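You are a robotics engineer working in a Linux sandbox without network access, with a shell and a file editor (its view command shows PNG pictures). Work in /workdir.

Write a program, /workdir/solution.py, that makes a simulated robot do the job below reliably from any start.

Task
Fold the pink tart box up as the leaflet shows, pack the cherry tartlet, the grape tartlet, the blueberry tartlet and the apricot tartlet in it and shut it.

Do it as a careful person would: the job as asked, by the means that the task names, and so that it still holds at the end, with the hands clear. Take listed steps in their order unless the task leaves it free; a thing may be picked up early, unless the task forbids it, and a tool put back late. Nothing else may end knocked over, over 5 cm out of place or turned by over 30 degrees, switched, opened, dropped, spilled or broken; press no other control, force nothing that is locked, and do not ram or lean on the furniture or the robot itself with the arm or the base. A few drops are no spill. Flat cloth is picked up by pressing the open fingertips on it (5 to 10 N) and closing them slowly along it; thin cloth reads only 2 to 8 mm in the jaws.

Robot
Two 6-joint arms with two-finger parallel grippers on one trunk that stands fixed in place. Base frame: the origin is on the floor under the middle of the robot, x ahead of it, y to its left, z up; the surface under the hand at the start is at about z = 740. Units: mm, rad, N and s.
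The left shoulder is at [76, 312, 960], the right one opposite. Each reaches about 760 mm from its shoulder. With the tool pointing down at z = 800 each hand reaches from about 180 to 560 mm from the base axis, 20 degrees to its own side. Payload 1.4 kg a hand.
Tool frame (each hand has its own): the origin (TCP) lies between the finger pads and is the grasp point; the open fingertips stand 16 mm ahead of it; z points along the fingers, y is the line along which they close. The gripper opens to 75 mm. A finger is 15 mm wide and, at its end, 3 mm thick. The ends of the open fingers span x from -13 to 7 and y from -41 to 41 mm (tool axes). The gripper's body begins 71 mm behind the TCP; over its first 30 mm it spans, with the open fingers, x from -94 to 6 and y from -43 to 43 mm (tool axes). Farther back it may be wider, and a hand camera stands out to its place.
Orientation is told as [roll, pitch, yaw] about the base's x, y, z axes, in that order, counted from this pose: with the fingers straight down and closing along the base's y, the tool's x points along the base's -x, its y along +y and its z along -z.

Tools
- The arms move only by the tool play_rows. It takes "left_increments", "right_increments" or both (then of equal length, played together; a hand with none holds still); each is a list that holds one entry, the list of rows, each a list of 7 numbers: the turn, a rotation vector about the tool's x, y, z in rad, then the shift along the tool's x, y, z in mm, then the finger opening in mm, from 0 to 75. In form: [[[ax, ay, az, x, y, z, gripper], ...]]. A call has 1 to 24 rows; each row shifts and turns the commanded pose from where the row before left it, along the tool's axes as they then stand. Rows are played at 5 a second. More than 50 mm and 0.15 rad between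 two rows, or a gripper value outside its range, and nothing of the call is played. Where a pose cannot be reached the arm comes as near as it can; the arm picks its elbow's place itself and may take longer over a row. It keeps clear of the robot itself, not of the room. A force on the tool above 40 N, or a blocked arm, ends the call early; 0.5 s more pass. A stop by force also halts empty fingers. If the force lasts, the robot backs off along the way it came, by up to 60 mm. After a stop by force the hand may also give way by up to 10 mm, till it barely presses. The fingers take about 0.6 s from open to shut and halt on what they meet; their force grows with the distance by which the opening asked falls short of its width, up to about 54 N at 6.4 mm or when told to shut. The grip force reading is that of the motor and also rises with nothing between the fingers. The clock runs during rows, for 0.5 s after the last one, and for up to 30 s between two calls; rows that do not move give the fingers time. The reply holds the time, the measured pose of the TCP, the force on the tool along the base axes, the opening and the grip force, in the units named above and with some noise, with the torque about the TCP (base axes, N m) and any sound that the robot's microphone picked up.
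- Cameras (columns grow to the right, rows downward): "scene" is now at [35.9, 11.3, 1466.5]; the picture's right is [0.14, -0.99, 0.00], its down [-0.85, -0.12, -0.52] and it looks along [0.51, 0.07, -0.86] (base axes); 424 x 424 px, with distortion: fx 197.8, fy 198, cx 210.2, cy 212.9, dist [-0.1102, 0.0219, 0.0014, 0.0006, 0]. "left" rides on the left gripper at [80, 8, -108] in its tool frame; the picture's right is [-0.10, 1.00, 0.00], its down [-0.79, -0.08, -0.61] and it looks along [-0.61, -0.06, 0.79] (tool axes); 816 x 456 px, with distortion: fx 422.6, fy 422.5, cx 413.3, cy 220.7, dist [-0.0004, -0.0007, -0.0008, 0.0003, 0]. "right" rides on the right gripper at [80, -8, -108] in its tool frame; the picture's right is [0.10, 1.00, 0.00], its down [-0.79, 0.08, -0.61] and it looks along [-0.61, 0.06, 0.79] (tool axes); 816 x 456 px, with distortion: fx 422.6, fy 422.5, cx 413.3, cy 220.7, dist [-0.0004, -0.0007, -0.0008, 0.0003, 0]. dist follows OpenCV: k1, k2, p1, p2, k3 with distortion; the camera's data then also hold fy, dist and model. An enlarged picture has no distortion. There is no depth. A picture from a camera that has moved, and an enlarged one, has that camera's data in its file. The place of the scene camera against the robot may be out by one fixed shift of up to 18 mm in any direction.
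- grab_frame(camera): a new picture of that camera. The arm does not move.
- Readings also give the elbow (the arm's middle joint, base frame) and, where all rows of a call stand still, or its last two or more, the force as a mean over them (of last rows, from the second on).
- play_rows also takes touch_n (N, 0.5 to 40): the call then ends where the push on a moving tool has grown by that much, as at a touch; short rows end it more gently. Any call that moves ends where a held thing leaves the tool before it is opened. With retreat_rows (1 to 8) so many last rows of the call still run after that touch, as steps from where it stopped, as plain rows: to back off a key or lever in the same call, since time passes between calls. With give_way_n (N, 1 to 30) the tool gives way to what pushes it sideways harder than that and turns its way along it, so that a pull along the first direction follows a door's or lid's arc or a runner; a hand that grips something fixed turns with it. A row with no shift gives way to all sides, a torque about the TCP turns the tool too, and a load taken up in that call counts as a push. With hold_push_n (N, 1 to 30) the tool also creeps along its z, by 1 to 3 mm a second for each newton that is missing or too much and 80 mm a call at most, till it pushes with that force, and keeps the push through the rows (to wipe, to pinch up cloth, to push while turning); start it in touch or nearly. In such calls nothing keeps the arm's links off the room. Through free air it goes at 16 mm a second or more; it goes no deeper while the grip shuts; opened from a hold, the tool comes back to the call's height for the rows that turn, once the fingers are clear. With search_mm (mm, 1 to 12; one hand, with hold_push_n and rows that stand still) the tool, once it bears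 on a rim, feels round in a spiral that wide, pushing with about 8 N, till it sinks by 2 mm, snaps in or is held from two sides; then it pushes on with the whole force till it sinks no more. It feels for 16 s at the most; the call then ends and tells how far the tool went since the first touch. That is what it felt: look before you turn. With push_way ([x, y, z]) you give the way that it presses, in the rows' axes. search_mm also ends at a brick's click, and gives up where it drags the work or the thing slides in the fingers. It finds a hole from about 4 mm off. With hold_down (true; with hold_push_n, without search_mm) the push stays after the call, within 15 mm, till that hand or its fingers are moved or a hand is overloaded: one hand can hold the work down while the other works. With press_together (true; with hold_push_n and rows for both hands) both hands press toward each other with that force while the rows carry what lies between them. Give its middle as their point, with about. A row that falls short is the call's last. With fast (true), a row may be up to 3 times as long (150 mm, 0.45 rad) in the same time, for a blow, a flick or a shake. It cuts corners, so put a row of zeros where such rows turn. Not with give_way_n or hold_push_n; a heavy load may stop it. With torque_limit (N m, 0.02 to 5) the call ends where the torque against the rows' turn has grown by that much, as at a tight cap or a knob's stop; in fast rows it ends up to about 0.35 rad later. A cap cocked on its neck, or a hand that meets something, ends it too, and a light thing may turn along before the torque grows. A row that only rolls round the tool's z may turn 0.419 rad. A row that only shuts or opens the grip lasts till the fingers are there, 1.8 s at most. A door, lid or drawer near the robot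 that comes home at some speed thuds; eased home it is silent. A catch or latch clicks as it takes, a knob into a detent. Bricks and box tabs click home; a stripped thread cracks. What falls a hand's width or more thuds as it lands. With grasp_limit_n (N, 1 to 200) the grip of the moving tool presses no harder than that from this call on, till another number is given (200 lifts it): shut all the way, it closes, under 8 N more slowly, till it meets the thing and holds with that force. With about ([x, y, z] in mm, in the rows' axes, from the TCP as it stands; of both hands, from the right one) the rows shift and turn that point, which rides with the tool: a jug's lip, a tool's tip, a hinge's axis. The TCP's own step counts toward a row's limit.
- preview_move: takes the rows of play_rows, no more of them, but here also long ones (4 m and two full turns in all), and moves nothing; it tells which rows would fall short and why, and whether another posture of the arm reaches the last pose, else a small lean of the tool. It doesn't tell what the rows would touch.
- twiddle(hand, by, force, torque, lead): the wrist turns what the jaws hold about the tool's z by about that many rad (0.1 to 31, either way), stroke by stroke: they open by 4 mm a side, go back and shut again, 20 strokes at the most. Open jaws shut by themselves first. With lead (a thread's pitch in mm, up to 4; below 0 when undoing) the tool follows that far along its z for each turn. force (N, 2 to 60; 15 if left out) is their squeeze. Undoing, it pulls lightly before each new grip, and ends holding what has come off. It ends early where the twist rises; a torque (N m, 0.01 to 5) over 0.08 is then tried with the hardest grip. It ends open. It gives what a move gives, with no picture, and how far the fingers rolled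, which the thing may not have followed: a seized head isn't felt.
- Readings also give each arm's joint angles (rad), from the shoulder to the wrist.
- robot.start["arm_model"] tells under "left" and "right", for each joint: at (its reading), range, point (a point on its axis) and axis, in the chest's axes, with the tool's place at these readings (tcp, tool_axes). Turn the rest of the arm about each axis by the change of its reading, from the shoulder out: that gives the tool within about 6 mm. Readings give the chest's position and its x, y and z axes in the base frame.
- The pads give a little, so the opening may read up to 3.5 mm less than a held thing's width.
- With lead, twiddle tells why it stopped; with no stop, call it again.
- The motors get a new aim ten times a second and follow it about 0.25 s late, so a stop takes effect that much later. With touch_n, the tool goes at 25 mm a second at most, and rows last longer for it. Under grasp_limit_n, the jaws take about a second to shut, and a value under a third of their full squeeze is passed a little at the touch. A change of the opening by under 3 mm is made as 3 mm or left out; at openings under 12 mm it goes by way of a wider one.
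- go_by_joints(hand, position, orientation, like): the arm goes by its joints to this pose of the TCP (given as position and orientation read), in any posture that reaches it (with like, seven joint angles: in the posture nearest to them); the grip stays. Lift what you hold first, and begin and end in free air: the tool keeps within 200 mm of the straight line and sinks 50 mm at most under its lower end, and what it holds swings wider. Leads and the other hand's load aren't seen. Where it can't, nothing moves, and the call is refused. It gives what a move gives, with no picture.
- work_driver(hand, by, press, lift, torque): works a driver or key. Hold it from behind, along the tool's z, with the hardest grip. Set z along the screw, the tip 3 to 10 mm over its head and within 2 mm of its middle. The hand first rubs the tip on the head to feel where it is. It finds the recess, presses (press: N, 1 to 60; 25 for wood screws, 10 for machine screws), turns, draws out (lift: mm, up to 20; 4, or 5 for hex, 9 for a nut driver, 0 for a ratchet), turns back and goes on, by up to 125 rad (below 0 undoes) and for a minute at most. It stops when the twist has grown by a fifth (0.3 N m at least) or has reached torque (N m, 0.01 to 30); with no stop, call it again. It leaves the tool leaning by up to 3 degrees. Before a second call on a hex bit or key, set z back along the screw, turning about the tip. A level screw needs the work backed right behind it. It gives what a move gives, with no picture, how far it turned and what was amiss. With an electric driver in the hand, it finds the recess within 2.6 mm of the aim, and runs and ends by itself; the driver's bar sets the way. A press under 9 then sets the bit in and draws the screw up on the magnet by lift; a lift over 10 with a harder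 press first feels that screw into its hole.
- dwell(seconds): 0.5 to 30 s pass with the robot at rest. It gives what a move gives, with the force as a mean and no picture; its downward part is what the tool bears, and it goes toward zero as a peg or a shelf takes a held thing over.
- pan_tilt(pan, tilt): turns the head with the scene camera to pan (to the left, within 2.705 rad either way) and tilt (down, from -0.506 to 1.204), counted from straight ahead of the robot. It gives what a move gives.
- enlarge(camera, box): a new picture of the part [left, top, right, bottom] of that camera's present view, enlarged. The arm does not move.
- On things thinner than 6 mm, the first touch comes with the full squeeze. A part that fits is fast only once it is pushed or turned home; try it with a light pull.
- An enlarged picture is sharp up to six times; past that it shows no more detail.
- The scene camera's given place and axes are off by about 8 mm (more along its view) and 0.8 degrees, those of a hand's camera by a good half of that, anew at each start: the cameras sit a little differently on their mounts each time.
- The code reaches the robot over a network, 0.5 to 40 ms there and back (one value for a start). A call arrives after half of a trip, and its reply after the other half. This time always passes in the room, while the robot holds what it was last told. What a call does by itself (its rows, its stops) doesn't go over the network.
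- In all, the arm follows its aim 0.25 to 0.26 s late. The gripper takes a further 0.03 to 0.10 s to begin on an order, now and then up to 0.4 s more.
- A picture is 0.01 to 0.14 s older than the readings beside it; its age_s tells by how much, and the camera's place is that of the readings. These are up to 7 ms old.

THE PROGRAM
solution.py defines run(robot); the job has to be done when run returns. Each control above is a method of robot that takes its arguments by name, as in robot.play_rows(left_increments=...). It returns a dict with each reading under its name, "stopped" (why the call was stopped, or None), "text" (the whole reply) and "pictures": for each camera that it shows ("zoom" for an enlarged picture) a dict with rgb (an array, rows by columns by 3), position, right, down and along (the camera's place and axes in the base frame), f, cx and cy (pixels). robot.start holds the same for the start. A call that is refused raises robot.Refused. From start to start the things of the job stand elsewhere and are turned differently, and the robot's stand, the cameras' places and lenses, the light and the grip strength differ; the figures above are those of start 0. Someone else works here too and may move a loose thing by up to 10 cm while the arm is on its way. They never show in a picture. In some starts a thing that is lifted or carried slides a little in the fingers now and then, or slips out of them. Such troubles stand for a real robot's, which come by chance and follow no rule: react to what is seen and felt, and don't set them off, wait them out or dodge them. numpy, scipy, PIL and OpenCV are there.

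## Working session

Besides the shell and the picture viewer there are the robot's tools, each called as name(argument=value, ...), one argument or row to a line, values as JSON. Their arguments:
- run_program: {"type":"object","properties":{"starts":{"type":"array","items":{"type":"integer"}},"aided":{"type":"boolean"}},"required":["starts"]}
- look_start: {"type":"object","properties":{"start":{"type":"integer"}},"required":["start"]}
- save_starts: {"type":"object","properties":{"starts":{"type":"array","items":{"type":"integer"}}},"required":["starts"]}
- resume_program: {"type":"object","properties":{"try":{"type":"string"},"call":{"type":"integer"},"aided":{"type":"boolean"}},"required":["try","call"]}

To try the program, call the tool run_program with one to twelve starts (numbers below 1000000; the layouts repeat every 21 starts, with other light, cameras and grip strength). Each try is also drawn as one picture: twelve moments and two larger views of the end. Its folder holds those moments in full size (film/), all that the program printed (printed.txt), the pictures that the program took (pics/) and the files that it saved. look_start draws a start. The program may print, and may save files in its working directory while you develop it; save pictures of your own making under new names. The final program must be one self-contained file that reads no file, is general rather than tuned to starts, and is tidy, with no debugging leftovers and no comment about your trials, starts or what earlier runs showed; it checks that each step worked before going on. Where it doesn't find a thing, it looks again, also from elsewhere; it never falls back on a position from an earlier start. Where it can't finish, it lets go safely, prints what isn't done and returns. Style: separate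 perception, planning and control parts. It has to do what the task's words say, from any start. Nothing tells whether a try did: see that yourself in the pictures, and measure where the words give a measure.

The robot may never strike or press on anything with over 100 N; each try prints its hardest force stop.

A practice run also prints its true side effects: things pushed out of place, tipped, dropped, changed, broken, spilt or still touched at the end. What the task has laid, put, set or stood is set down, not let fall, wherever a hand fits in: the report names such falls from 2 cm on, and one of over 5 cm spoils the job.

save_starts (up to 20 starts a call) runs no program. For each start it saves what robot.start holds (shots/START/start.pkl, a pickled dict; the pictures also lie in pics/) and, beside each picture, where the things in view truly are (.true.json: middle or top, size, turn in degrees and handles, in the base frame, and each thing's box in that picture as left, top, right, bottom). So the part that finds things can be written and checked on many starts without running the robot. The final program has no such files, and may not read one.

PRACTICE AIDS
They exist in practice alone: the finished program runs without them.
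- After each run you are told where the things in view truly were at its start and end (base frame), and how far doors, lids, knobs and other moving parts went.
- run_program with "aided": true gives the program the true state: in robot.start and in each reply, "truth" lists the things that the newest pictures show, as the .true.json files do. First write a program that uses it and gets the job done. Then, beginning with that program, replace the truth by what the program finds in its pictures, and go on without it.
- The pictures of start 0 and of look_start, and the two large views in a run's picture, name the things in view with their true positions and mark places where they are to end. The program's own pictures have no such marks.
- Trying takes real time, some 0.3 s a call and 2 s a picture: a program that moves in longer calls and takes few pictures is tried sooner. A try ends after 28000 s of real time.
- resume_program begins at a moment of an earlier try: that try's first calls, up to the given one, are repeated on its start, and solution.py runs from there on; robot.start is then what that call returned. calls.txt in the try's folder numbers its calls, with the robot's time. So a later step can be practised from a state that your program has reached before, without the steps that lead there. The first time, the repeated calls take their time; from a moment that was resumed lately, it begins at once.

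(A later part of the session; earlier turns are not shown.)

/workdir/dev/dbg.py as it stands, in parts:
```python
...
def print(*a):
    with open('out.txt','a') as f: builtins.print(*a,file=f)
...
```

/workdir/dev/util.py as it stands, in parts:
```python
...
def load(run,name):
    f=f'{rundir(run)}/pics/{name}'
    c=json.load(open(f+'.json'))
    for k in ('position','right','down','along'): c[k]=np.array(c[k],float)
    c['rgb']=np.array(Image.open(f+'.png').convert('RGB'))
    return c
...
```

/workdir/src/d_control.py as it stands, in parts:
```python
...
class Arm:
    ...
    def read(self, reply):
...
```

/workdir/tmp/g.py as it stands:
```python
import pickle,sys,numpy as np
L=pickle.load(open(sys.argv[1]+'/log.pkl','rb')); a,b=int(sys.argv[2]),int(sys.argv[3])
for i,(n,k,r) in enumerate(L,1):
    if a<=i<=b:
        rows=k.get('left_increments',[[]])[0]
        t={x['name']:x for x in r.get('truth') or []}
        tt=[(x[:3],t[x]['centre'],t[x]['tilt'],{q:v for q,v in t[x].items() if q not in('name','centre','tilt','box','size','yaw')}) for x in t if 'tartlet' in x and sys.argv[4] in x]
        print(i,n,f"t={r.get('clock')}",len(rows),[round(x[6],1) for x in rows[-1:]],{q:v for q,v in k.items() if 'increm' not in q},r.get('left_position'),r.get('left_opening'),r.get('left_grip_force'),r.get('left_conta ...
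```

```bash
cd /workdir; python3 tmp/g.py runs/102_start197 603 617 apricot | cut -c1-200; python3 - <<'E'
import pickle,numpy as np
L=pickle.load(open('runs/102_start197/log.pkl','rb'))
for i in range(603,617): 
    n,k,r=L[i-1]
    if n=='play_rows': print(i,n,r['left_joint angles'],np.sum(k['left_increments'][0],0).round(2))
E
grep -n "PLACES\|q\[2\] > " src/*.py
```

```text
603 play_rows t=995.3 21 [0.0] {} [418.9, -180.9, 837.0] 47.5 1.7 [-5.2, 8.5, -0.2] None [('apr', [425.0, -166.0, 818.0], 0, {'foot_top_z': [808.0, 829.0]})]
604 grab_frame t=None 0 [] {'camera': 'left'} None None None None None [('apr', [425.0, -166.0, 818.0], 0, {'foot_top_z': [808.0, 829.0]})]
605 play_rows t=996.7 4 [0.0] {} [416.0, -177.3, 793.6] 47.5 1.7 [1.3, -0.3, 1.8] None [('apr', [422.0, -162.0, 775.0], 1, {'foot_top_z': [765.0, 786.0]})]
606 play_rows t=997.4 1 [0.0] {} [416.6, -180.4, 793.3] 47.5 2.1 [3.6, -5.0, -0.6] None [('apr', [422.0, -164.0, 774.0], 0, {'foot_top_z': [764.0, 784.0]})]
607 play_rows t=998.2 1 [0.0] {} [412.8, -178.1, 791.0] 47.5 2.4 [1.0, -2.3, -1.8] None [('apr', [419.0, -162.0, 772.0], 1, {'foot_top_z': [761.0, 782.0]})]
608 play_rows t=999.1 1 [0.0] {} [418.3, -187.2, 805.8] 47.5 1.6 [0.4, -0.6, -1.3] None [('apr', [424.0, -172.0, 786.0], 1, {'foot_top_z': [775.0, 796.0]})]
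609 play_rows t=1000.4 4 [0.0] {} [418.1, -184.9, 838.8] 47.5 2.3 [2.9, -3.4, -0.9] None [('apr', [423.0, -170.0, 819.0], 0, {'foot_top_z': [808.0, 829.0]})]
610 play_rows t=1001.5 3 [0.0] {} [413.8, -179.4, 826.7] 47.5 1.5 [5.3, -6.4, -0.5] None [('apr', [418.0, -164.0, 807.0], 1, {'foot_top_z': [796.0, 818.0]})]
611 grab_frame t=None 0 [] {'camera': 'left'} None None None None None [('apr', [418.0, -164.0, 807.0], 2, {'foot_top_z': [796.0, 818.0]})]
612 play_rows t=1003.0 4 [0.0] {} [415.9, -178.3, 792.5] 47.5 2.0 [-0.3, 0.0, 1.3] None [('apr', [419.0, -165.0, 775.0], 1, {'foot_top_z': [764.0, 785.0]})]
613 play_rows t=1004.3 4 [0.0] {} [415.1, -179.7, 770.6] 47.5 2.5 [-2.1, 2.1, 2.8] None [('apr', [419.0, -165.0, 753.0], 0, {'foot_top_z': [743.0, 763.0]})]
614 play_rows t=1005.0 1 [0.0] {} [418.8, -178.9, 771.4] 47.5 2.3 [3.0, -4.9, 1.3] None [('apr', [421.0, -166.0, 753.0], 1, {'foot_top_z': [743.0, 763.0]})]
615 play_rows t=1005.7 1 [0.0] {} [420.3, -178.1, 771.1] 47.5 2.3 [5.4, -8.7, 1.2] None [('apr', [423.0, -165.0, 753.0], 1, {'foot_top_z': [743.0, 763.0]})]
616 play_rows t=1007.7 4 [58.0] {'grasp_limit_n': 2.0} [419.5, -179.0, 770.9] 58.5 0.1 [-0.4, -0.8, 0.1] None [('apr', [423.0, -165.0, 753.0], 0, {'foot_top_z': [743.0, 763.0]})]
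617 play_rows t=1009.8 7 [75.0] {'grasp_limit_n': 200} [395.7, -155.5, 823.5] 74.9 0.1 [4.6, -7.0, -1.3] None [('apr', [423.0, -164.0, 753.0], 0, {'foot_top_z': [743.0, 763.0]})]
603 play_rows [0.946, 1.148, 0.0, 0.675, 0.773, 1.665, 0.129] [ 0.0000e+00  1.0000e-02 -8.0000e-02 -2.9371e+02 -1.9907e+02  1.3999e+02
  0.0000e+00]
605 play_rows [0.948, 1.185, 0.0, 0.768, 0.67, 1.669, 0.131] [ 0.000e+00 -0.000e+00  2.000e-02  2.560e+01 -9.600e-01  4.086e+01
  0.000e+00]
606 play_rows [0.948, 1.183, 0.0, 0.775, 0.649, 1.658, 0.126] [  0.04  -0.03   0.02 -12.66  -6.67 -12.31   0.  ]
607 play_rows [0.949, 1.183, 0.0, 0.78, 0.663, 1.655, 0.122] [-0.    0.04  0.    9.08  0.25 -4.44  0.  ]
608 play_rows [0.951, 1.18, 0.0, 0.742, 0.663, 1.653, 0.117] [ 1.000e-02 -8.000e-02 -1.000e-02 -2.799e+01 -2.370e+00 -9.420e+00
  0.000e+00]
609 play_rows [0.949, 1.171, 0.0, 0.625, 0.799, 1.653, 0.115] [-1.000e-02  4.000e-02 -0.000e+00 -7.160e+00  5.130e+00 -3.159e+01
  0.000e+00]
610 play_rows [0.949, 1.173, 0.0, 0.656, 0.798, 1.653, 0.115] [-0.    0.    0.    6.58  0.3   6.12  0.  ]
612 play_rows [0.946, 1.185, 0.0, 0.773, 0.661, 1.655, 0.117] [-2.000e-02  3.000e-02 -1.000e-02  3.446e+01  6.310e+00  4.872e+01
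  0.000e+00]
613 play_rows [0.948, 1.213, 0.0, 0.806, 0.597, 1.655, 0.117] [ 0.   -0.   -0.   12.72 -2.78 20.25  0.  ]
614 play_rows [0.944, 1.211, 0.0, 0.81, 0.586, 1.663, 0.129] [ -0.03  -0.03  -0.04 -14.64  12.62 -11.08   0.  ]
615 play_rows [0.941, 1.21, 0.0, 0.817, 0.579, 1.667, 0.136] [-0.01  0.04  0.    9.76  3.08 -1.89  0.  ]
616 play_rows [0.942, 1.208, 0.0, 0.82, 0.576, 1.665, 0.136] [  0.   0.   0.   0.   0.   0. 232.]
src/c_planning.py:304:PLACES = dict(zip(TARTLETS, ((29, 29), (-35, 28), (-30, -35), (35, -37))))
src/e_job.py:568:            if np.linalg.norm(self.in_box_axes(rim)[:2] - PLACES[kind]) < 21:
src/e_job.py:600:            reached = (q is not None and chain.margin(q) > 0.12 and q[2] > 0.45 for q in postures)
src/e_job.py:619:            return apply(self.tracker.box(), (*PLACES[kind], CARD + TART_HEIGHT))
```

```bash
cd /workdir && python3 - <<'E'
import re,glob,numpy as np
P=dict(cherry=(29,29),grape=(-35,28),blueberry=(-30,-35),apricot=(35,-37))
E=[];S=[]
for f in sorted(glob.glob('runs/09[02]_*/out.txt')+glob.glob('runs/102_*/out.txt')):
    L=open(f).read().split('\n'); k=None
    for i,l in enumerate(L):
        m=re.match(r'  grasp (\w+)',l)
        if m: k=m.group(1)
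        if l.startswith('  set ') and 'inbox' in l:
            p=[float(x) for x in re.search(r'inbox\[(.*?)\]',l).group(1).split()]
            j=max(j for j in range(i) if 'lower_to' in L[j]); e=[float(x) for x in re.search(r' e\[(.*?)\]',L[j]).group(1).split()]
            if abs(p[1])<80: E.append(e); S.append(np.array(p[:2])-P[k])
E=np.array(E);S=np.array(S);print(len(E))
for a in (np.linalg.norm(E[:,:2],axis=1),E[:,2],np.linalg.norm(S,axis=1),S[:,0],S[:,1]): print(np.percentile(a,[0,5,25,50,75,95,100]).round(1))
E
```

```text
120
[0.  1.  1.4 2.2 3.2 5.4 6.4]
[-2. -1.  1.  2.  4.  6. 12.]
[ 0.   1.   2.2  4.3  6.1 10.3 15. ]
[-9.  -4.6 -1.5  1.   3.   6.3 11.5]
[-12.   -7.6  -4.   -1.6   0.4   5.   12. ]
```

```bash
cd /workdir && python3 - <<'E'
import re,glob,pickle,numpy as np
R=[]
for f in sorted(glob.glob('runs/09[02]_*/out.txt')+glob.glob('runs/102_*/out.txt')):
    L=open(f).read().split('\n'); k=None; log=pickle.load(open(f.replace('out.txt','log.pkl'),'rb'))
    for i,l in enumerate(L):
        m=re.match(r'  grasp (\w+)',l)
        if m: k=m.group(1)
        if l.startswith('  set ') and 'inbox' in l:
            p=[float(x) for x in re.search(r'inbox\[(.*?)\]',l).group(1).split()]
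            j=max(j for j in range(i) if 'lower_to' in L[j]); e=[float(x) for x in re.search(r' e\[(.*?)\]',L[j]).group(1).split()]
            n=int(re.match(r'#(\d+)',L[j]).group(1)); t=[t for t in log[n-1][2]['truth'] if t['name']==k+' tartlet']
            if abs(p[1])<80 and t: R.append((e[2],t[0]['foot_top_z'][0]-743))
R=np.array(R)
for z in np.unique(R[:,0]): print(z,np.sort(R[R[:,0]==z,1]).astype(int))
E
```

```text
-2.0 [0 0 0]
-1.0 [0 0 0 0 0 7]
-0.0 [ 0  0  0  0  0  0  0  0  1 13]
1.0 [ 0  0  0  0  0  0  0  0  0  0  0  0  0  0  0  0  1  2  2 10 12]
2.0 [-1  0  0  0  0  0  0  0  0  0  0  0  0  0  0  0  1  1  2  2  3  3]
3.0 [0 0 0 0 0 0 0 0 0 0 0 0 0 0 0 0 0 0 0 0 0 0 0 1 2]
4.0 [0 0 0 0 0 0 0 0 0 0 0 0 0 0 0 1 3 5]
5.0 [0 0 0 0 0 0 0]
6.0 [0 0]
7.0 [0 0 0 0]
8.0 [0]
12.0 [0]
```

```bash
cd /workdir && python3 - <<'E'
import re,glob,pickle,numpy as np
for f in sorted(glob.glob('runs/09[02]_*/out.txt')+glob.glob('runs/102_*/out.txt')):
    L=open(f).read().split('\n'); k=None; log=pickle.load(open(f.replace('out.txt','log.pkl'),'rb'))
    for i,l in enumerate(L):
        m=re.match(r'  grasp (\w+)',l)
        if m: k=m.group(1); g=i
        if l.startswith('  set ') and 'inbox' in l:
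            j=max(j for j in range(i) if 'lower_to' in L[j])
            n=int(re.match(r'#(\d+)',L[j]).group(1)); t=[t for t in log[n-1][2]['truth'] if t['name']==k+' tartlet']
            if t and 5<t[0]['foot_top_z'][0]-743<20: print(f); print('\n'.join(x[:130] for x in L[g:i+1]))
E
```

```text
runs/090_start158/out.txt
  grasp apricot [-0.24 -0.97 -0.16]
  tarts#612 l a[219 206 776]e[-6  0  5]
#613 lower_to l[-204 316 48][-143 358 48] e[-0 0 -0] F[-1 0 3] g74/0 | 
  tarts#614 l a[219 206 775]e[-6  0  4]
#615 lower_to l[-204 316 24][-143 358 24] e[-0 1 -0] F[-0 0 2] g74/0 | 
  held 47.2 2.0 [225.0, 207.0, 762.0] inbox[-168.7   325.11   22.  ] tilt0
#618 carry_tartlet l[-189 321 50][-150 348 50] e[4 -2 -1] F[0 -0 -3] g47/2 | 
#619 carry_tartlet l[-53 356 86][-46 403 86] e[3 -0 -1] F[-4 1 -0] g47/2 | 
#620 lower_to l[-55 356 45][-49 403 45] e[1 -0 -0] F[-0 0 2] g47/3 | 
  down [352.0, 256.0, 786.0] inbox[-42.57 376.31  46.  ] tilt1
#621 lower_to l[-55 356 21][-48 403 21] e[1 -1 -0] F[-0 0 2] g47/2 | 
  down [352.0, 255.0, 762.0] inbox[-42.56 375.31  22.  ] tilt1
#623 set_down_tartlet l[-41 340 88][-31 414 87] e[2 -1 1] F[-4 0 1] g75/0 | 
  look#624 l 1.00 9 err(-5,-4,0) 
  tarts#624 l a[347 252 776]e[-5 -3  5]
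  set [352.0, 255.0, 762.0] inbox[-42.56 375.31  22.  ] tilt0
runs/090_start167/out.txt
  grasp cherry [ 0.24 -0.63 -1.45]
  tarts#505 l c[420  31 768]e[ 1 -8 -3]
#506 lower_to l[13 132 37][56 193 38] e[1 2 -0] F[-4 4 0] g74/0 | 
  tarts#509 l c[418  33 768]e[-1 -6 -3]
#510 lower_to l[12 133 13][55 193 14] e[1 1 -1] F[0 1 1] g74/0 | 
  held 45.9 2.9 [417.0, 37.0, 762.0] inbox[ 40. 167.  22.] tilt0
#515 carry_tartlet l[18 143 68][45 180 67] e[-0 -1 -4] F[0 -1 -3] g46/3 | 
#516 carry_tartlet l[7 26 71][52 33 71] e[1 -2 -2] F[-6 8 -2] g46/3 | 
  look#517 l 0.41 32c err(5,3,-1) 
  look#520 h 0.87 335c err(3,2,-0) 
  look#521 h 0.89 346 err(3,2,-0) 
#522 set_down_tartlet l[5 33 64][50 38 63] e[-1 4 -9] F[5 -4 -0] g46/3 | 
#523 lower_to l[8 29 33][53 35 32] e[2 0 1] F[1 -0 3] g46/3 | 
  down [408.0, -92.0, 787.0] inbox[31. 38. 47.] tilt1
#525 lower_to l[7 29 8][52 35 9] e[1 1 1] F[0 1 2] g46/3 | 
  down [409.0, -91.0, 765.0] inbox[32. 39. 25.] tilt2
#527 set_down_tartlet l[-9 42 70][65 51 70] e[1 0 -3] F[4 -5 0] g75/0 | 
  look#528 l 0.64 56c err(-1,3,1) 
  tarts#528 l c[412 -98 762]e[ 2 -6  0]
  set [410.0, -92.0, 753.0] inbox[33. 38. 13.] tilt0
runs/090_start167/out.txt
  grasp grape [ 0.   -0.44 -0.81]
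  tarts#530 l g[429 121 770]e[-1 -3 -1]
#531 lower_to l[36 220 40][67 284 41] e[2 2 -1] F[-0 0 1] g72/0 | 
  tarts#534 l g[428 121 769]e[-2 -3 -2]
#535 lower_to l[33 217 16][65 282 15] e[0 -1 -0] F[0 0 2] g72/0 | 
  held 47.6 2.2 [430.0, 123.0, 762.0] inbox[ 53. 253.  22.] tilt0
#538 carry_tartlet l[39 227 46][60 270 45] e[0 -2 -4] F[1 -1 -2] g48/2 | 
#539 carry_tartlet l[-55 9 77][-21 42 76] e[1 -7 2] F[-6 8 -1] g48/2 | 
  look#540 l 0.78 170c err(10,-25,0) 
Carrying the grape tartlet: the left arm cannot reach [ 350. -125.  788.].
#541 carry_tartlet l[-69 40 66][-34 73 65] e[-0 -5 -7] F[-3 6 -2] g48/2 | 
Carrying the grape tartlet: the left arm cannot reach [ 350. -125.  829.].
#542 carry_tartlet l[-68 40 66][-34 73 65] e[-0 -5 -7] F[-4 4 -2] g48/2 | 
#543 carry_tartlet l[28 259 75][48 302 74] e[0 3 -7] F[6 -3 -1] g48/2 | 
#544 lower_to l[28 256 40][48 299 39] e[1 -1 -1] F[0 0 1] g48/2 | 
  down [431.0, 124.0, 788.0] inbox[ 54. 254.  48.] tilt0
#545 lower_to l[29 255 17][49 298 16] e[2 -1 0] F[1 1 1] g48/1 | 
  down [432.0, 123.0, 765.0] inbox[ 55. 253.  25.] tilt1
#549 set_down_tartlet l[22 246 78][54 313 79] e[1 1 -3] F[0 -1 -2] g75/0 | 
  look#550 l 0.76 45c err(2,2,1) 
  tarts#550 l g[432 119 771]e[-1 -4  0]
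  set [433.0, 123.0, 762.0] inbox[ 56. 253.  22.] tilt0
runs/090_start167/out.txt
  grasp grape [ 0.   -0.45 -0.65]
  tarts#552 l g[432 118 770]e[-1 -5 -1]
#553 lower_to l[37 218 41][69 283 42] e[2 2 1] F[1 -0 3] g72/0 | 
  tarts#556 l g[430 120 768]e[-3 -3 -3]
#557 lower_to l[33 217 16][66 281 16] e[1 -1 0] F[-1 1 1] g72/0 | 
  held 47.6 1.6 [432.0, 123.0, 762.0] inbox[ 55. 253.  22.] tilt0
#562 carry_tartlet l[40 232 45][61 275 46] e[1 3 -5] F[0 -1 -3] g48/2 | 
#563 carry_tartlet l[-48 -5 73][-18 32 73] e[7 -18 -1] F[-2 5 -1] g48/2 | 
  look#564 l 0.75 189c err(10,-27,0) 
Carrying the grape tartlet: the left arm cannot reach [ 349. -127.  788.].
#565 carry_tartlet l[-55 27 53][-26 65 52] e[8 -16 -20] F[-3 5 -3] g48/2 | 
Carrying the grape tartlet: the left arm cannot reach [ 349. -127.  829.].
#566 carry_tartlet l[-54 25 55][-25 63 54] e[10 -17 -18] F[-2 4 -2] g48/2 | 
#567 carry_tartlet l[30 263 75][50 306 75] e[1 5 -6] F[6 -3 -1] g48/2 | 
#568 lower_to l[30 261 38][50 304 38] e[1 3 -2] F[-1 1 2] g48/1 | 
  down [434.0, 122.0, 787.0] inbox[ 57. 252.  47.] tilt1
#572 lower_to l[30 258 14][50 301 14] e[1 -0 -1] F[-1 0 1] g48/2 | 
  down [435.0, 121.0, 763.0] inbox[ 58. 251.  23.] tilt1
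#576 set_down_tartlet l[21 247 78][54 314 78] e[-1 0 -3] F[-1 -0 -3] g75/0 | 
  look#577 l 0.82 51c err(2,2,1) 
  tarts#577 l g[435 117 771]e[-1 -4  0]
  set [436.0, 121.0, 762.0] inbox[ 59. 251.  22.] tilt0
runs/090_start167/out.txt
  grasp grape [ 0.   -0.45 -0.65]
  tarts#579 l g[435 117 770]e[-1 -4 -1]
#580 lower_to l[40 216 40][72 280 41] e[2 1 -0] F[0 1 2] g72/0 | 
  tarts#583 l g[434 118 770]e[-2 -3 -1]
#584 lower_to l[39 213 17][71 278 16] e[2 -3 -0] F[1 0 2] g72/0 | 
  held 47.6 1.6 [438.0, 122.0, 762.0] inbox[ 61. 252.  22.] tilt0
#589 carry_tartlet l[43 229 45][65 271 45] e[1 2 -5] F[1 -2 -3] g48/2 | 
#590 carry_tartlet l[-40 -11 73][-10 27 72] e[15 -24 -1] F[-3 4 -1] g48/2 | 
  look#591 l 0.63 168c err(15,-30,0) NW=92/97
Carrying the grape tartlet: the left arm cannot reach [ 354. -130.  788.].
#592 carry_tartlet l[-44 10 68][-15 48 66] e[23 -35 -6] F[-4 6 -2] g48/2 | 
Carrying the grape tartlet: the left arm cannot reach [ 354. -130.  829.].
#593 carry_tartlet l[-50 19 57][-20 56 56] e[18 -26 -17] F[-11 16 -5] g48/2 | 
#594 carry_tartlet l[31 258 76][52 301 76] e[2 -0 -6] F[7 -3 0] g48/2 | 
#595 lower_to l[29 260 40][50 303 40] e[0 1 -1] F[0 0 2] g48/1 | 
  down [433.0, 123.0, 786.0] inbox[ 56. 253.  46.] tilt1
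#597 lower_to l[30 260 17][51 303 17] e[1 1 0] F[-0 0 2] g48/2 | 
  down [433.0, 123.0, 764.0] inbox[ 56. 253.  24.] tilt1
#599 set_down_tartlet l[22 248 79][55 315 79] e[-1 1 -3] F[-1 -0 -2] g75/0 | 
  look#600 l 0.81 51c err(2,2,1) NW=92/97
  tarts#600 l g[434 119 771]e[ 0 -4  0]
  set [434.0, 123.0, 762.0] inbox[ 57. 253.  22.] tilt0
runs/090_start167/out.txt
  grasp grape [ 0.   -0.45 -0.65]
  tarts#602 l g[433 119 770]e[-1 -4 -1]
#603 lower_to l[35 219 40][67 284 41] e[-1 2 -1] F[0 1 2] g72/0 | 
  tarts#605 l g[432 120 769]e[-2 -3 -2]
#606 lower_to l[34 217 16][66 281 15] e[-1 -1 -0] F[-2 0 2] g72/0 | 
  held 47.6 2.0 [433.0, 121.0, 762.0] inbox[ 56. 251.  22.] tilt0
#609 carry_tartlet l[39 228 45][60 270 45] e[-0 -1 -5] F[0 -1 -3] g47/2 | 
#610 carry_tartlet l[-47 -6 76][-17 31 75] e[8 -20 1] F[-4 7 -1] g47/2 | 
  look#611 l 0.61 144c err(15,-31,1) NW=91/97
Carrying the grape tartlet: the left arm cannot reach [ 354. -132.  788.].
#612 carry_tartlet l[-58 28 71][-29 65 69] e[8 -19 -4] F[-6 8 -2] g47/1 | 
Carrying the grape tartlet: the left arm cannot reach [ 354. -132.  829.].
#613 carry_tartlet l[-58 26 72][-28 63 71] e[9 -21 -2] F[-5 6 -2] g47/2 | 
#614 carry_tartlet l[27 263 75][48 306 75] e[-1 1 -6] F[6 -4 -1] g47/1 | 
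#615 lower_to l[27 262 39][48 304 39] e[-0 -1 -1] F[0 0 1] g47/2 | 
  down [437.0, 120.0, 789.0] inbox[ 60. 250.  49.] tilt1
#619 lower_to l[28 261 17][49 303 16] e[0 -1 0] F[1 0 2] g47/2 | 
  down [435.0, 120.0, 765.0] inbox[ 58. 250.  25.] tilt0
#621 set_down_tartlet l[21 247 79][54 314 78] e[-1 -3 -3] F[-0 -1 -3] g75/0 | 
  look#622 l 0.87 58c err(2,1,1) NW=91/97
  tarts#622 l g[435 116 771]e[-1 -4  0]
  set [436.0, 120.0, 762.0] inbox[ 59. 250.  22.] tilt0
runs/090_start167/out.txt
  grasp grape [ 0.   -0.46 -0.5 ]
  tarts#624 l g[435 116 770]e[-1 -4 -1]
#625 lower_to l[37 214 42][69 278 41] e[-0 -1 1] F[1 -0 2] g72/0 | 
  tarts#627 l g[434 117 769]e[-2 -3 -2]
#628 lower_to l[35 216 16][67 281 17] e[-0 1 0] F[2 1 2] g72/0 | 
  held 48.4 0.9 [436.0, 120.0, 762.0] inbox[ 59. 250.  22.] tilt0
#631 carry_tartlet l[40 228 45][62 271 46] e[-1 1 -5] F[-0 -1 -3] g48/1 | 
#632 carry_tartlet l[-47 2 75][-23 44 73] e[5 -8 0] F[-6 8 -2] g48/2 | 
  look#633 l 0.57 125c err(13,-31,1) NBE=80/86 NW=93/97
Carrying the grape tartlet: the left arm cannot reach [ 352. -132.  788.].
#634 carry_tartlet l[-58 35 71][-34 77 70] e[5 -8 -3] F[-6 7 -2] g48/2 | 
Carrying the grape tartlet: the left arm cannot reach [ 352. -132.  829.].
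#635 carry_tartlet l[-58 35 71][-34 77 70] e[5 -8 -3] F[-6 7 -2] g48/1 | 
#636 carry_tartlet l[30 260 75][52 303 74] e[-1 1 -6] F[7 -4 -1] g48/1 | 
#637 lower_to l[31 258 38][53 301 38] e[-0 -0 -2] F[0 0 1] g48/1 | 
  down [434.0, 121.0, 783.0] inbox[ 57. 251.  43.] tilt1
#641 lower_to l[32 259 16][54 302 16] e[0 1 0] F[0 1 2] g48/1 | 
  down [437.0, 120.0, 764.0] inbox[ 60. 250.  24.] tilt1
#643 set_down_tartlet l[26 246 78][60 312 78] e[1 -1 -3] F[0 -2 -1] g75/0 | 
  look#644 l 0.84 54c err(3,1,1) NBE=80/86 NW=93/97
  tarts#644 l g[436 115 771]e[-1 -4  0]
  set [437.0, 119.0, 762.0] inbox[ 60. 249.  22.] tilt0
runs/090_start167/out.txt
  grasp grape [ 0.   -0.46 -0.5 ]
  tarts#646 l g[436 115 770]e[-1 -4 -1]
#647 lower_to l[37 215 39][69 280 40] e[-1 1 -1] F[-2 1 2] g72/0 | 
  tarts#650 l g[435 117 769]e[-2 -2 -2]
#651 lower_to l[36 214 16][68 278 15] e[-1 -2 -1] F[0 -0 2] g72/0 | 
  held 47.6 2.1 [437.0, 119.0, 762.0] inbox[ 60. 249.  22.] tilt0
#655 carry_tartlet l[42 228 44][63 270 45] e[-1 1 -5] F[-1 -1 -4] g47/2 | 
#656 carry_tartlet l[-48 1 75][-24 42 74] e[4 -10 0] F[-4 6 -2] g47/2 | 
  look#657 l 0.81 160c err(11,-23,1) 
Carrying the grape tartlet: the left arm cannot reach [ 350. -124.  788.].
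#658 carry_tartlet l[-58 27 68][-35 68 67] e[2 -7 -6] F[-4 6 -2] g47/2 | 
Carrying the grape tartlet: the left arm cannot reach [ 350. -124.  829.].
#659 carry_tartlet l[-58 27 69][-35 68 67] e[2 -7 -6] F[-5 5 -1] g47/2 | 
#660 carry_tartlet l[35 252 74][56 295 74] e[-0 2 -7] F[7 -4 -1] g47/1 | 
#661 lower_to l[34 253 39][55 295 39] e[-1 3 -2] F[-1 1 2] g47/2 | 
  down [439.0, 121.0, 785.0] inbox[ 62. 251.  45.] tilt0
#665 lower_to l[37 252 18][58 294 18] e[2 1 1] F[1 1 2] g47/2 | 
  down [438.0, 120.0, 762.0] inbox[ 61. 250.  22.] tilt0
#669 set_down_tartlet l[28 237 80][62 303 79] e[-1 -1 -2] F[3 -2 -2] g75/0 | 
  look#670 l 0.87 60c err(2,1,1) 
  tarts#670 l g[436 115 771]e[-1 -3  0]
  set [437.0, 118.0, 762.0] inbox[ 60. 248.  22.] tilt0
runs/090_start167/out.txt
  grasp grape [ 0.   -0.46 -0.5 ]
  tarts#672 l g[436 114 770]e[-1 -4 -1]
#673 lower_to l[37 211 41][69 275 41] e[-1 -2 0] F[0 0 2] g72/0 | 
  tarts#675 l g[434 115 769]e[-3 -3 -2]
#676 lower_to l[36 215 15][68 279 15] e[-0 1 -1] F[-0 1 2] g72/0 | 
  held 47.3 1.8 [435.0, 115.0, 762.0] inbox[ 58. 245.  22.] tilt0
#680 carry_tartlet l[40 223 45][62 265 44] e[-1 -3 -5] F[-0 -1 -3] g47/2 | 
#681 carry_tartlet l[-51 -0 74][-27 41 73] e[1 -11 -0] F[-5 8 -1] g47/1 | 
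  look#682 l 0.58 133c err(11,-29,1) NBE=80/86
Carrying the grape tartlet: the left arm cannot reach [ 350. -130.  788.].
#683 carry_tartlet l[-60 32 66][-36 73 64] e[1 -9 -9] F[-4 7 -2] g47/2 | 
Carrying the grape tartlet: the left arm cannot reach [ 350. -130.  829.].
#684 carry_tartlet l[-60 32 66][-36 73 64] e[1 -9 -8] F[-4 6 -1] g47/2 | 
#685 carry_tartlet l[35 256 76][56 299 76] e[2 1 -5] F[7 -4 -1] g47/2 | 
#686 lower_to l[34 256 39][55 299 39] e[0 1 -1] F[1 -0 2] g47/2 | 
  down [439.0, 117.0, 787.0] inbox[ 62. 247.  47.] tilt1
#690 lower_to l[32 257 13][54 299 13] e[-1 2 -3] F[-1 1 2] g48/2 | 
  down [437.0, 116.0, 764.0] inbox[ 60. 246.  24.] tilt1
#694 set_down_tartlet l[25 240 79][60 306 77] e[-2 -3 -3] F[0 -0 -3] g75/0 | 
  look#695 l 0.90 61c err(2,0,1) NBE=80/86
  tarts#695 l g[436 111 771]e[-1 -4  0]
  set [437.0, 115.0, 762.0] inbox[ 60. 245.  22.] tilt0
runs/090_start167/out.txt
  grasp blueberry [ 0.32 -0.76 -0.56]
  tarts#697 l b[321  40 770]e[  1 -12  -1] g[438 105 774]e[  1 -10   3]
#698 lower_to l[-82 146 38][-32 198 38] e[1 1 -1] F[-2 4 1] g72/0 | 
  tarts#701 l b[320  42 768]e[  0 -10  -3]
#702 lower_to l[-87 148 13][-37 199 12] e[-4 0 -1] F[-1 0 2] g72/0 | 
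  held 47.6 1.9 [320.0, 53.0, 762.0] inbox[-57. 183.  22.] tilt0
#707 carry_tartlet l[-73 157 49][-40 191 50] e[2 1 -0] F[0 -0 -4] g48/2 | 
#708 carry_tartlet l[-42 -59 73][-16 -19 73] e[2 -5 0] F[-4 7 -0] g48/2 | 
  look#709 l 0.72 114c err(-1,2,0) NBE=81/86
#710 lower_to l[-45 -53 29][-19 -12 29] e[-1 2 -2] F[1 0 1] g48/2 | 
  down [342.0, -152.0, 791.0] inbox[-35. -22.  51.] tilt0
#714 lower_to l[-45 -56 7][-19 -16 7] e[-1 -1 -0] F[1 1 2] g48/2 | 
  down [345.0, -156.0, 766.0] inbox[-32. -26.  26.] tilt1
#718 set_down_tartlet l[-65 -54 70][-26 9 71] e[2 1 -2] F[4 -6 1] g74/0 | 
  look#719 l 0.51 114c err(-1,2,0) NBE=81/86
  tarts#719 l b[ 343 -165  756]e[ -2 -10  -6] c[ 405 -104  759]e[ -5 -12  -3]
  set [345.0, -155.0, 753.0] inbox[-32. -25.  13.] tilt0
runs/090_start167/out.txt
  grasp apricot [ 0.48 -0.69 -0.77]
  tarts#740 l a[329 128 775]e[  4 -12   4] g[452  95 771]e[ 15 -20   0]
#741 lower_to l[-68 228 44][-22 284 44] e[1 0 -1] F[-4 2 1] g72/0 | 
  tarts#742 l a[325 132 774]e[ 0 -8  3]
#743 lower_to l[-74 233 19][-29 288 19] e[-3 1 -1] F[-3 -2 9] g72/0 | 
  held 48.2 2.1 [327.0, 139.0, 762.0] inbox[-50. 269.  22.] tilt0
#747 carry_tartlet l[-63 240 52][-31 276 51] e[2 -2 1] F[-1 -1 -4] g48/2 | 
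#748 carry_tartlet l[19 -54 73][52 -20 73] e[0 0 1] F[-5 9 -1] g48/1 | 
  look#749 l 0.40 61c err(-1,2,0) NBE=81/86
  look#752 h 0.80 270c err(3,2,-0) 
  look#753 h 0.90 323c err(4,2,-0) 
#754 set_down_tartlet l[20 -54 73][53 -20 73] e[1 0 0] F[-8 9 -1] g48/1 | 
#755 lower_to l[19 -51 29][53 -16 30] e[1 4 -2] F[-0 2 2] g48/2 | 
  down [410.0, -152.0, 788.0] inbox[ 33. -22.  48.] tilt1
#759 lower_to l[21 -53 8][54 -18 9] e[2 2 1] F[1 -1 2] g48/2 | 
  down [405.0, -156.0, 764.0] inbox[ 28. -26.  24.] tilt1
#763 set_down_tartlet l[-15 -40 65][37 14 65] e[-4 5 -8] F[4 -5 -1] g75/0 | 
  look#764 l 0.61 145c err(4,-7,-1) 
  tarts#764 l a[ 401 -159  758]e[-4 -3 -4]
  set [405.0, -156.0, 753.0] inbox[ 28. -26.  13.] tilt0
runs/090_start167/out.txt
  grasp grape [ 0.08 -0.48 -0.8 ]
  tarts#769 l g[438 110 769]e[ 0 -4 -2]
#770 lower_to l[35 214 33][68 278 34] e[-1 5 -6] F[5 -4 -0] g72/0 | 
  tarts#773 l g[437 111 771]e[-1 -3  0]
#774 lower_to l[34 206 18][67 271 17] e[-1 -3 0] F[0 0 2] g72/0 | 
  held 47.6 2.1 [439.0, 115.0, 762.0] inbox[ 62. 245.  22.] tilt0
#778 carry_tartlet l[40 223 45][62 266 45] e[0 3 -5] F[-1 -1 -2] g48/2 | 
#779 carry_tartlet l[-56 11 74][-22 44 74] e[-1 -4 1] F[-6 8 -0] g48/2 | 
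  look#780 l 0.68 176c err(-0,-10,0) 
#781 lower_to l[-53 13 33][-19 46 33] e[2 -2 1] F[-4 8 -1] g48/1 | 
  down [342.0, -105.0, 788.0] inbox[-35.  25.  48.] tilt1
#785 lower_to l[-55 16 7][-21 49 8] e[0 1 -1] F[-2 3 2] g48/2 | 
  down [342.0, -104.0, 763.0] inbox[-35.  26.  23.] tilt4
#787 set_down_tartlet l[-70 15 70][-16 67 71] e[-1 6 -3] F[4 -9 0] g75/0 | 
  look#788 l 0.78 135c err(0,-10,0) 
  tarts#788 l a[ 400 -161  760]e[-5 -5 -2] g[ 341 -113  756]e[ -2 -10  -6]
  set [343.0, -103.0, 753.0] inbox[-34.  27.  13.] tilt0
runs/090_start20/out.txt
  grasp cherry [ 0.   -0.64 -2.34]
  tarts#523 l c[411  30 775]e[-4 -8  4]
#524 lower_to l[4 127 46][46 185 47] e[5 -0 1] F[-6 6 0] g72/0 | 
  tarts#527 l c[410  30 773]e[-5 -8  2]
#528 lower_to l[-1 125 21][41 184 21] e[2 -2 1] F[0 0 2] g72/0 | 
  held 46.5 3.5 [416.0, 39.0, 762.0] inbox[ 33.05 169.6   22.  ] tilt0
#533 carry_tartlet l[7 140 66][34 178 66] e[2 3 -6] F[1 -0 -3] g46/4 | 
#534 carry_tartlet l[54 17 77][19 48 76] e[3 -1 2] F[-1 0 1] g46/3 | 
  look#535 l 0.99 219c err(3,-16,1) 
Carrying the cherry tartlet: the left arm cannot reach [ 414. -115.  788.].
#536 carry_tartlet l[56 39 80][22 71 79] e[4 -1 2] F[0 -0 1] g46/4 | 
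Carrying the cherry tartlet: the left arm cannot reach [ 414. -115.  829.].
#537 carry_tartlet l[56 39 80][22 71 79] e[4 -1 2] F[0 0 1] g46/4 | 
#538 carry_tartlet l[10 166 77][37 204 78] e[3 5 -8] F[5 -4 -2] g46/3 | 
#539 lower_to l[10 164 42][37 202 43] e[3 3 -2] F[-1 2 2] g46/3 | 
  down [415.0, 39.0, 783.0] inbox[ 32.05 169.59  43.  ] tilt2
#543 lower_to l[11 159 24][38 197 24] e[4 -2 4] F[-2 1 3] g46/3 | 
  down [417.0, 38.0, 762.0] inbox[ 34.06 168.62  22.  ] tilt0
#547 set_down_tartlet l[-5 153 83][39 213 83] e[-3 4 -2] F[1 -0 -2] g74/0 | 
  look#548 l 0.93 68c err(1,-10,1) 
  tarts#548 l c[413  30 777]e[-4 -8  6]
  set [417.0, 38.0, 762.0] inbox[ 34.06 168.62  22.  ] tilt0
runs/092_start158/out.txt
  grasp apricot [-0.24 -1.02 -0.16]
  tarts#637 l a[220 206 775]e[-5  0  4]
#638 lower_to l[-201 318 46][-140 356 46] e[1 1 -3] F[-0 -2 2] g72/0 | 
  tarts#641 l a[220 205 775]e[-5 -1  4]
#642 lower_to l[-202 316 22][-141 354 22] e[-0 -0 -2] F[-0 0 1] g72/0 | 
  held 47.5 1.9 [224.0, 207.0, 762.0] inbox[-162.  327.   22.] tilt0
#646 carry_tartlet l[-186 319 51][-146 344 51] e[6 -4 -0] F[1 -1 -3] g48/2 | 
#647 carry_tartlet l[-52 357 85][-46 404 85] e[5 2 -1] F[-5 1 0] g48/2 | 
#648 lower_to l[-55 356 43][-49 403 43] e[2 1 -2] F[-0 -0 2] g48/2 | 
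  down [348.0, 258.0, 783.0] inbox[-38. 378.  43.] tilt1
#652 lower_to l[-54 357 22][-47 404 22] e[3 2 1] F[0 -2 3] g48/2 | 
  down [350.0, 256.0, 762.0] inbox[-36. 376.  22.] tilt0
#655 set_down_tartlet l[-37 339 88][-25 413 88] e[8 -1 2] F[-4 0 1] g75/0 | 
  look#656 l 1.00 9 err(-3,-4,-1) 
  tarts#656 l a[346 253 776]e[-4 -3  5]
  set [350.0, 256.0, 762.0] inbox[-36. 376.  22.] tilt0
runs/092_start161/out.txt
  grasp grape [ 0.   -0.42 -0.49]
  tarts#568 l a[261 105 772]e[-1 -4  1] g[287 203 774]e[-3 -2  3]
#569 lower_to l[-121 300 43][-91 368 44] e[1 5 -2] F[1 -0 2] g75/0 | 
  tarts#572 l g[287 203 773]e[-3 -2  2]
#573 lower_to l[-124 294 20][-93 362 19] e[-2 -0 -1] F[0 -0 1] g75/0 | 
  held 46.2 3.7 [289.0, 204.0, 762.0] inbox[-95. 325.  22.] tilt0
#578 carry_tartlet l[-115 306 49][-96 348 49] e[1 -1 -1] F[0 0 -1] g46/3 | 
#579 carry_tartlet l[-47 -1 76][-26 40 75] e[4 -11 1] F[-3 6 -1] g46/3 | 
  look#580 l 0.67 157c err(8,-27,-0) 
Carrying the grape tartlet: the left arm cannot reach [ 355. -118.  788.].
#581 carry_tartlet l[-60 31 73][-39 72 73] e[-2 -4 -2] F[-2 5 -1] g46/4 | 
Carrying the grape tartlet: the left arm cannot reach [ 355. -118.  829.].
#582 carry_tartlet l[-60 31 73][-39 72 73] e[-2 -4 -2] F[-3 5 -1] g46/3 | 
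#583 carry_tartlet l[-124 333 82][-105 375 82] e[-1 2 -3] F[3 -1 -1] g46/3 | 
#584 lower_to l[-124 333 43][-105 375 43] e[-1 2 -1] F[0 1 2] g46/3 | 
  down [299.0, 201.0, 787.0] inbox[-85. 322.  47.] tilt2
#588 lower_to l[-125 331 20][-105 373 19] e[-2 0 -1] F[-0 1 2] g46/3 | 
  down [294.0, 204.0, 763.0] inbox[-90. 325.  23.] tilt1
#592 set_down_tartlet l[-127 318 86][-98 387 86] e[1 0 0] F[-0 -1 -2] g75/0 | 
  look#593 l 0.93 63c err(-1,-2,-0) 
  tarts#593 l a[261 106 773]e[-1 -3  2] g[290 202 775]e[-3 -2  4]
  set [293.0, 204.0, 762.0] inbox[-91. 325.  22.] tilt0
runs/092_start20/out.txt
  grasp apricot [ 0.4  -0.56 -0.61]
  tarts#554 l a[325 140 776]e[-7  4  5]
#555 lower_to l[-80 229 44][-41 293 44] e[0 0 -2] F[-4 1 1] g75/0 | 
  tarts#557 l a[325 140 775]e[-7  4  4]
#558 lower_to l[-82 231 18][-43 295 18] e[-2 2 -2] F[0 -0 2] g75/0 | 
  held 47.3 2.6 [330.0, 135.0, 762.0] inbox[-62.18 261.99  22.  ] tilt0
#563 carry_tartlet l[-71 238 51][-45 278 51] e[2 -2 1] F[-0 -1 -3] g47/3 | 
#564 carry_tartlet l[26 -61 78][53 -22 78] e[5 -5 5] F[1 -0 1] g47/3 | 
  look#565 l 0.01 1c err(1,8,2) 
  look#568 h 0.79 278c err(2,3,1) 
  look#569 h 0.83 292c err(2,3,1) 
Carrying the apricot tartlet: the left arm cannot reach [ 416. -161.  828.].
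#570 carry_tartlet l[21 -50 72][47 -10 72] e[0 1 -1] F[0 0 0] g47/3 | 
Carrying the apricot tartlet: the left arm cannot reach [ 416. -161.  828.].
#571 carry_tartlet l[21 -50 72][47 -10 72] e[0 1 -1] F[-0 1 1] g47/2 | 
#572 carry_tartlet l[-77 246 85][-52 287 85] e[0 1 -0] F[2 -4 -0] g47/2 | 
#573 lower_to l[-81 247 41][-56 287 41] e[-4 2 -4] F[1 1 2] g47/3 | 
  down [334.0, 134.0, 787.0] inbox[-58.15 261.13  47.  ] tilt1
#577 lower_to l[-80 247 19][-55 287 19] e[-3 2 -2] F[-0 1 4] g47/3 | 
  down [336.0, 133.0, 764.0] inbox[-56.12 260.2   24.  ] tilt1
#580 set_down_tartlet l[-103 248 85][-65 313 86] e[1 3 0] F[3 -3 -1] g75/0 | 
  look#581 l 0.90 195 err(1,3,1) 
  tarts#581 l a[331 136 775]e[-6  4  4]
  set [337.0, 132.0, 762.0] inbox[-55.08 259.24  22.  ] tilt0
runs/102_start200/out.txt
  grasp apricot [-0.24 -0.96 -0.14]
  tarts#576 l a[220 204 758]e[ -4  -3 -13]
#577 lower_to l[-202 309 30][-143 350 30] e[-2 1 -2] F[-0 1 2] g72/0 | 
  tarts#580 l a[219 211 775]e[-5  4  4]
#581 lower_to l[-206 319 22][-146 360 21] e[-5 4 -3] F[-0 -1 1] g72/0 | 
  held 48.5 1.4 [224.0, 206.0, 762.0] inbox[-164.77  329.17   22.  ] tilt0
#586 carry_tartlet l[-189 320 50][-149 349 50] e[2 -1 -1] F[-0 -0 -3] g48/2 | 
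#587 carry_tartlet l[-55 359 85][-49 407 85] e[3 2 -1] F[-4 1 -0] g48/2 | 
#588 lower_to l[-59 359 42][-53 407 42] e[-2 2 -3] F[-1 -0 2] g48/2 | 
  down [352.0, 258.0, 786.0] inbox[-37.7 383.4  46. ] tilt1
#591 lower_to l[-58 358 21][-51 406 21] e[0 1 -1] F[-1 1 4] g48/1 | 
  down [352.0, 257.0, 762.0] inbox[-37.68 382.4   22.  ] tilt0
#593 set_down_tartlet l[-39 343 85][-29 417 85] e[6 1 -2] F[-4 0 1] g75/0 | 
  look#594 l 0.65 11c err(3,8,1) 
  tarts#594 l a[349 263 776]e[-3  6  5]
  set [352.0, 257.0, 762.0] inbox[-37.68 382.4   22.  ] tilt0
```

```bash
cd /workdir && grep -n "class Eyes" src/b_perception.py; sed -n '/def fit(/,/^class \|^def /p' src/b_perception.py | head -190
```

```text
591:class Eyes:
    def fit(self, camera, source, scans=()):
        """Update the box from a picture.  Each scan lists the possible settings of creases whose angles are open.

        Returns the share of the edges in view that fit; where that is too small, nothing is changed.
        """
        tracker, q = self.tracker, None if source == "head" else self.arms[source].q
        before, blocked, outcomes = (tracker.x, tracker.cov), self.robot_mask(camera, source), []
        for coarse in (False, True):
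            for pink in pinkness(camera.rgb):
                tracker.x, tracker.cov = (values.copy() for values in before)
                fitting, seen = tracker.explain(camera, source, q, pink, blocked, scans, coarse)
                outcomes.append((2 * fitting - seen - 10 * coarse, fitting, seen, (tracker.x, tracker.cov)))
            _, fitting, seen, after = max(outcomes, key=lambda outcome: outcome[0])
            if fitting >= 0.88 * seen:
                break
        tracker.x, tracker.cov = after if fitting > 0.5 * seen + 4 else before
        tracker.place(camera, source, q)
        return fitting / seen if seen >= 25 else float(source != "head")

    def look(self, hand, scans=()):
        return self.fit(self.hand_view(hand), hand, scans)

    def look_from_head(self, along, radius, scans=()):
        """Look at what lies within a radius of a point on the box's long axis."""
        return self.fit(self.zoom(apply(self.tracker.box(), (0, along, 20)), radius), "head", scans)

    def see_tartlets(self, source, middle, span, with_box=False):
        camera = self.zoom(middle, span) if source == "head" else self.hand_view(source)
        if with_box:
            self.fit(camera, source)
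        return find_tartlets(camera, self.robot_mask(camera, source), middle, span)

    def check_mount(self, hand):
        """Like look, but first find how the camera sits.  Returns whether that was found."""
        camera = self.hand_view(hand)
        found = self.tracker.see_fingers(camera, hand, self.arms[hand].opening)
        self.tracker.place(camera, hand, self.arms[hand].q)
        self.fit(camera, hand)
        return found
```

```bash
cd /workdir && sed -n '/def explain(/,/^class Eyes/p' src/b_perception.py; sed -n '/^class Eyes/,/def fit(/p' src/b_perception.py; grep -hE -B1 "look#.* l .*err" runs/09[2]_*/out.txt runs/102_*/out.txt | grep -A1 carry_tartlet | grep "look#" | awk '{print $3,$4,$5}' | sort | head -40 | tr '\n' ';'
```

```text
    def explain(self, camera, source, q, pink, blocked, scans, coarse):
        """Like see_box, but first the box is roughly aligned, if asked for, and each scan's best setting is taken."""
        unknown = [crease for scan in scans for crease in scan[0]]
        if coarse:
            self.align(camera, source, q, pink, blocked, ~moved_by(unknown))
        if scans:
            doubt = self.cov.copy()
            self.see_box(camera, source, q, pink, blocked, unknown)
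            self.cov = doubt
        for scan in scans:
            for crease, angle in self.choose(camera, pink, blocked, scan).items():
                self.expect(crease, angle, 0.25)
        return self.see_box(camera, source, q, pink, blocked)


class Eyes:
class Eyes:
    """Takes the pictures and keeps the tracker up to date with them."""

    def __init__(self, robot, arms, tracker):
        self.robot, self.arms, self.tracker = robot, arms, tracker
        self.wide, self.carrying = None, False

    def turn_head(self, point):
        self.robot.pan_tilt(pan=float(np.arctan2(point[1], point[0])), tilt=1.05)

    def find_box(self):
        """Look for the box all over the table.  Returns whether it was found."""
        self.wide, tracker = Camera(self.robot.grab_frame(camera="scene")["pictures"]["scene"]), self.tracker
        tracker.place(self.wide, "head")
        yaws = np.radians(np.arange(-180, 180, 4))
        place, score = find_box(self.wide, self.robot_mask(self.wide, "head"), (400, -150), tracker.angles(), yaws)
        if score > 0.45:
            tracker.reset(tracker.part["box"][[0, 1, 5]], place, [15, 15, 0.05])
        return score > 0.45

    def zoom(self, point, radius):
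        """The head's enlarged view of what lies within a radius of a point."""
        half = max(36, radius * self.wide.focal[0] / ((point - self.wide.pose[:3, 3]) @ self.wide.pose[:3, 2]))
        middle = np.clip(self.wide.project(point), half, len(self.wide.rgb) - 1 - half)
        box = [int(v) for v in (*(middle - half), *(middle + half))]
        camera = Camera(self.robot.enlarge(camera="scene", box=box)["pictures"]["zoom"])
        self.tracker.place(camera, "head")
        return camera

    def hand_view(self, hand):
        camera = Camera(self.robot.grab_frame(camera=hand)["pictures"][hand])
        self.tracker.arm_moved(hand, self.arms[hand].q)
        self.tracker.place(camera, hand, self.arms[hand].q)
        return camera

    def robot_mask(self, camera, source):
        """Where the arms, and a tartlet that the left one carries, are in a picture."""
        shapes = [(apply(self.tracker.links("left", self.arms["left"].q)[0], [(0, 0, 8)]), 34)] if self.carrying else []
        for hand, arm in self.arms.items():
            own = robot_shapes(*self.tracker.links(hand, arm.q)[:2], arm.opening)
            shapes += own if hand != source else own[:1] + own[-2:]
        return paint_shapes(camera, shapes)

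    def fit(self, camera, source, scans=()):
0.01 1c err(1,8,2);0.12 9c err(-4,3,-0);0.25 19c err(5,4,1);0.26 18c err(4,-1,-0);0.32 21c err(7,-2,-0);0.42 27c err(10,-1,-1);0.52 37c err(-3,5,0);0.58 44c err(3,0,-0);0.67 157c err(8,-27,-0);0.69 151c err(-14,23,0);0.77 167c err(-2,5,-1);0.79 48c err(0,-5,-0);0.79 54c err(0,14,-0);0.89 202 err(3,-1,0);0.89 62c err(12,2,-0);0.90 241 err(-3,-4,-0);0.90 63 err(-1,1,1);0.90 88 err(-2,4,0);0.91 61 err(2,-0,-1);0.92 147 err(13,7,-0);0.94 154 err(12,6,1);0.95 72 err(-1,2,-0);0.95 75c err(3,-4,-1);0.95 80 err(-2,-6,-0);0.96 160 err(6,4,0);0.96 65 err(-1,2,-0);0.96 67 err(2,-4,-1);0.96 68 err(1,-4,-1);0.96 68 err(3,-4,-0);0.96 70 err(-3,-5,-1);0.96 72c err(-2,-1,0);0.96 74 err(3,3,0);0.96 78 err(-3,3,0);0.96 79 err(4,5,0);0.96 91 err(2,3,1);0.97 222 err(-1,2,-0);0.97 246 err(15,7,-0);0.97 61 err(-2,-4,-0);0.97 62 err(-6,-0,1);0.97 64 err(2,-5,-0);
```

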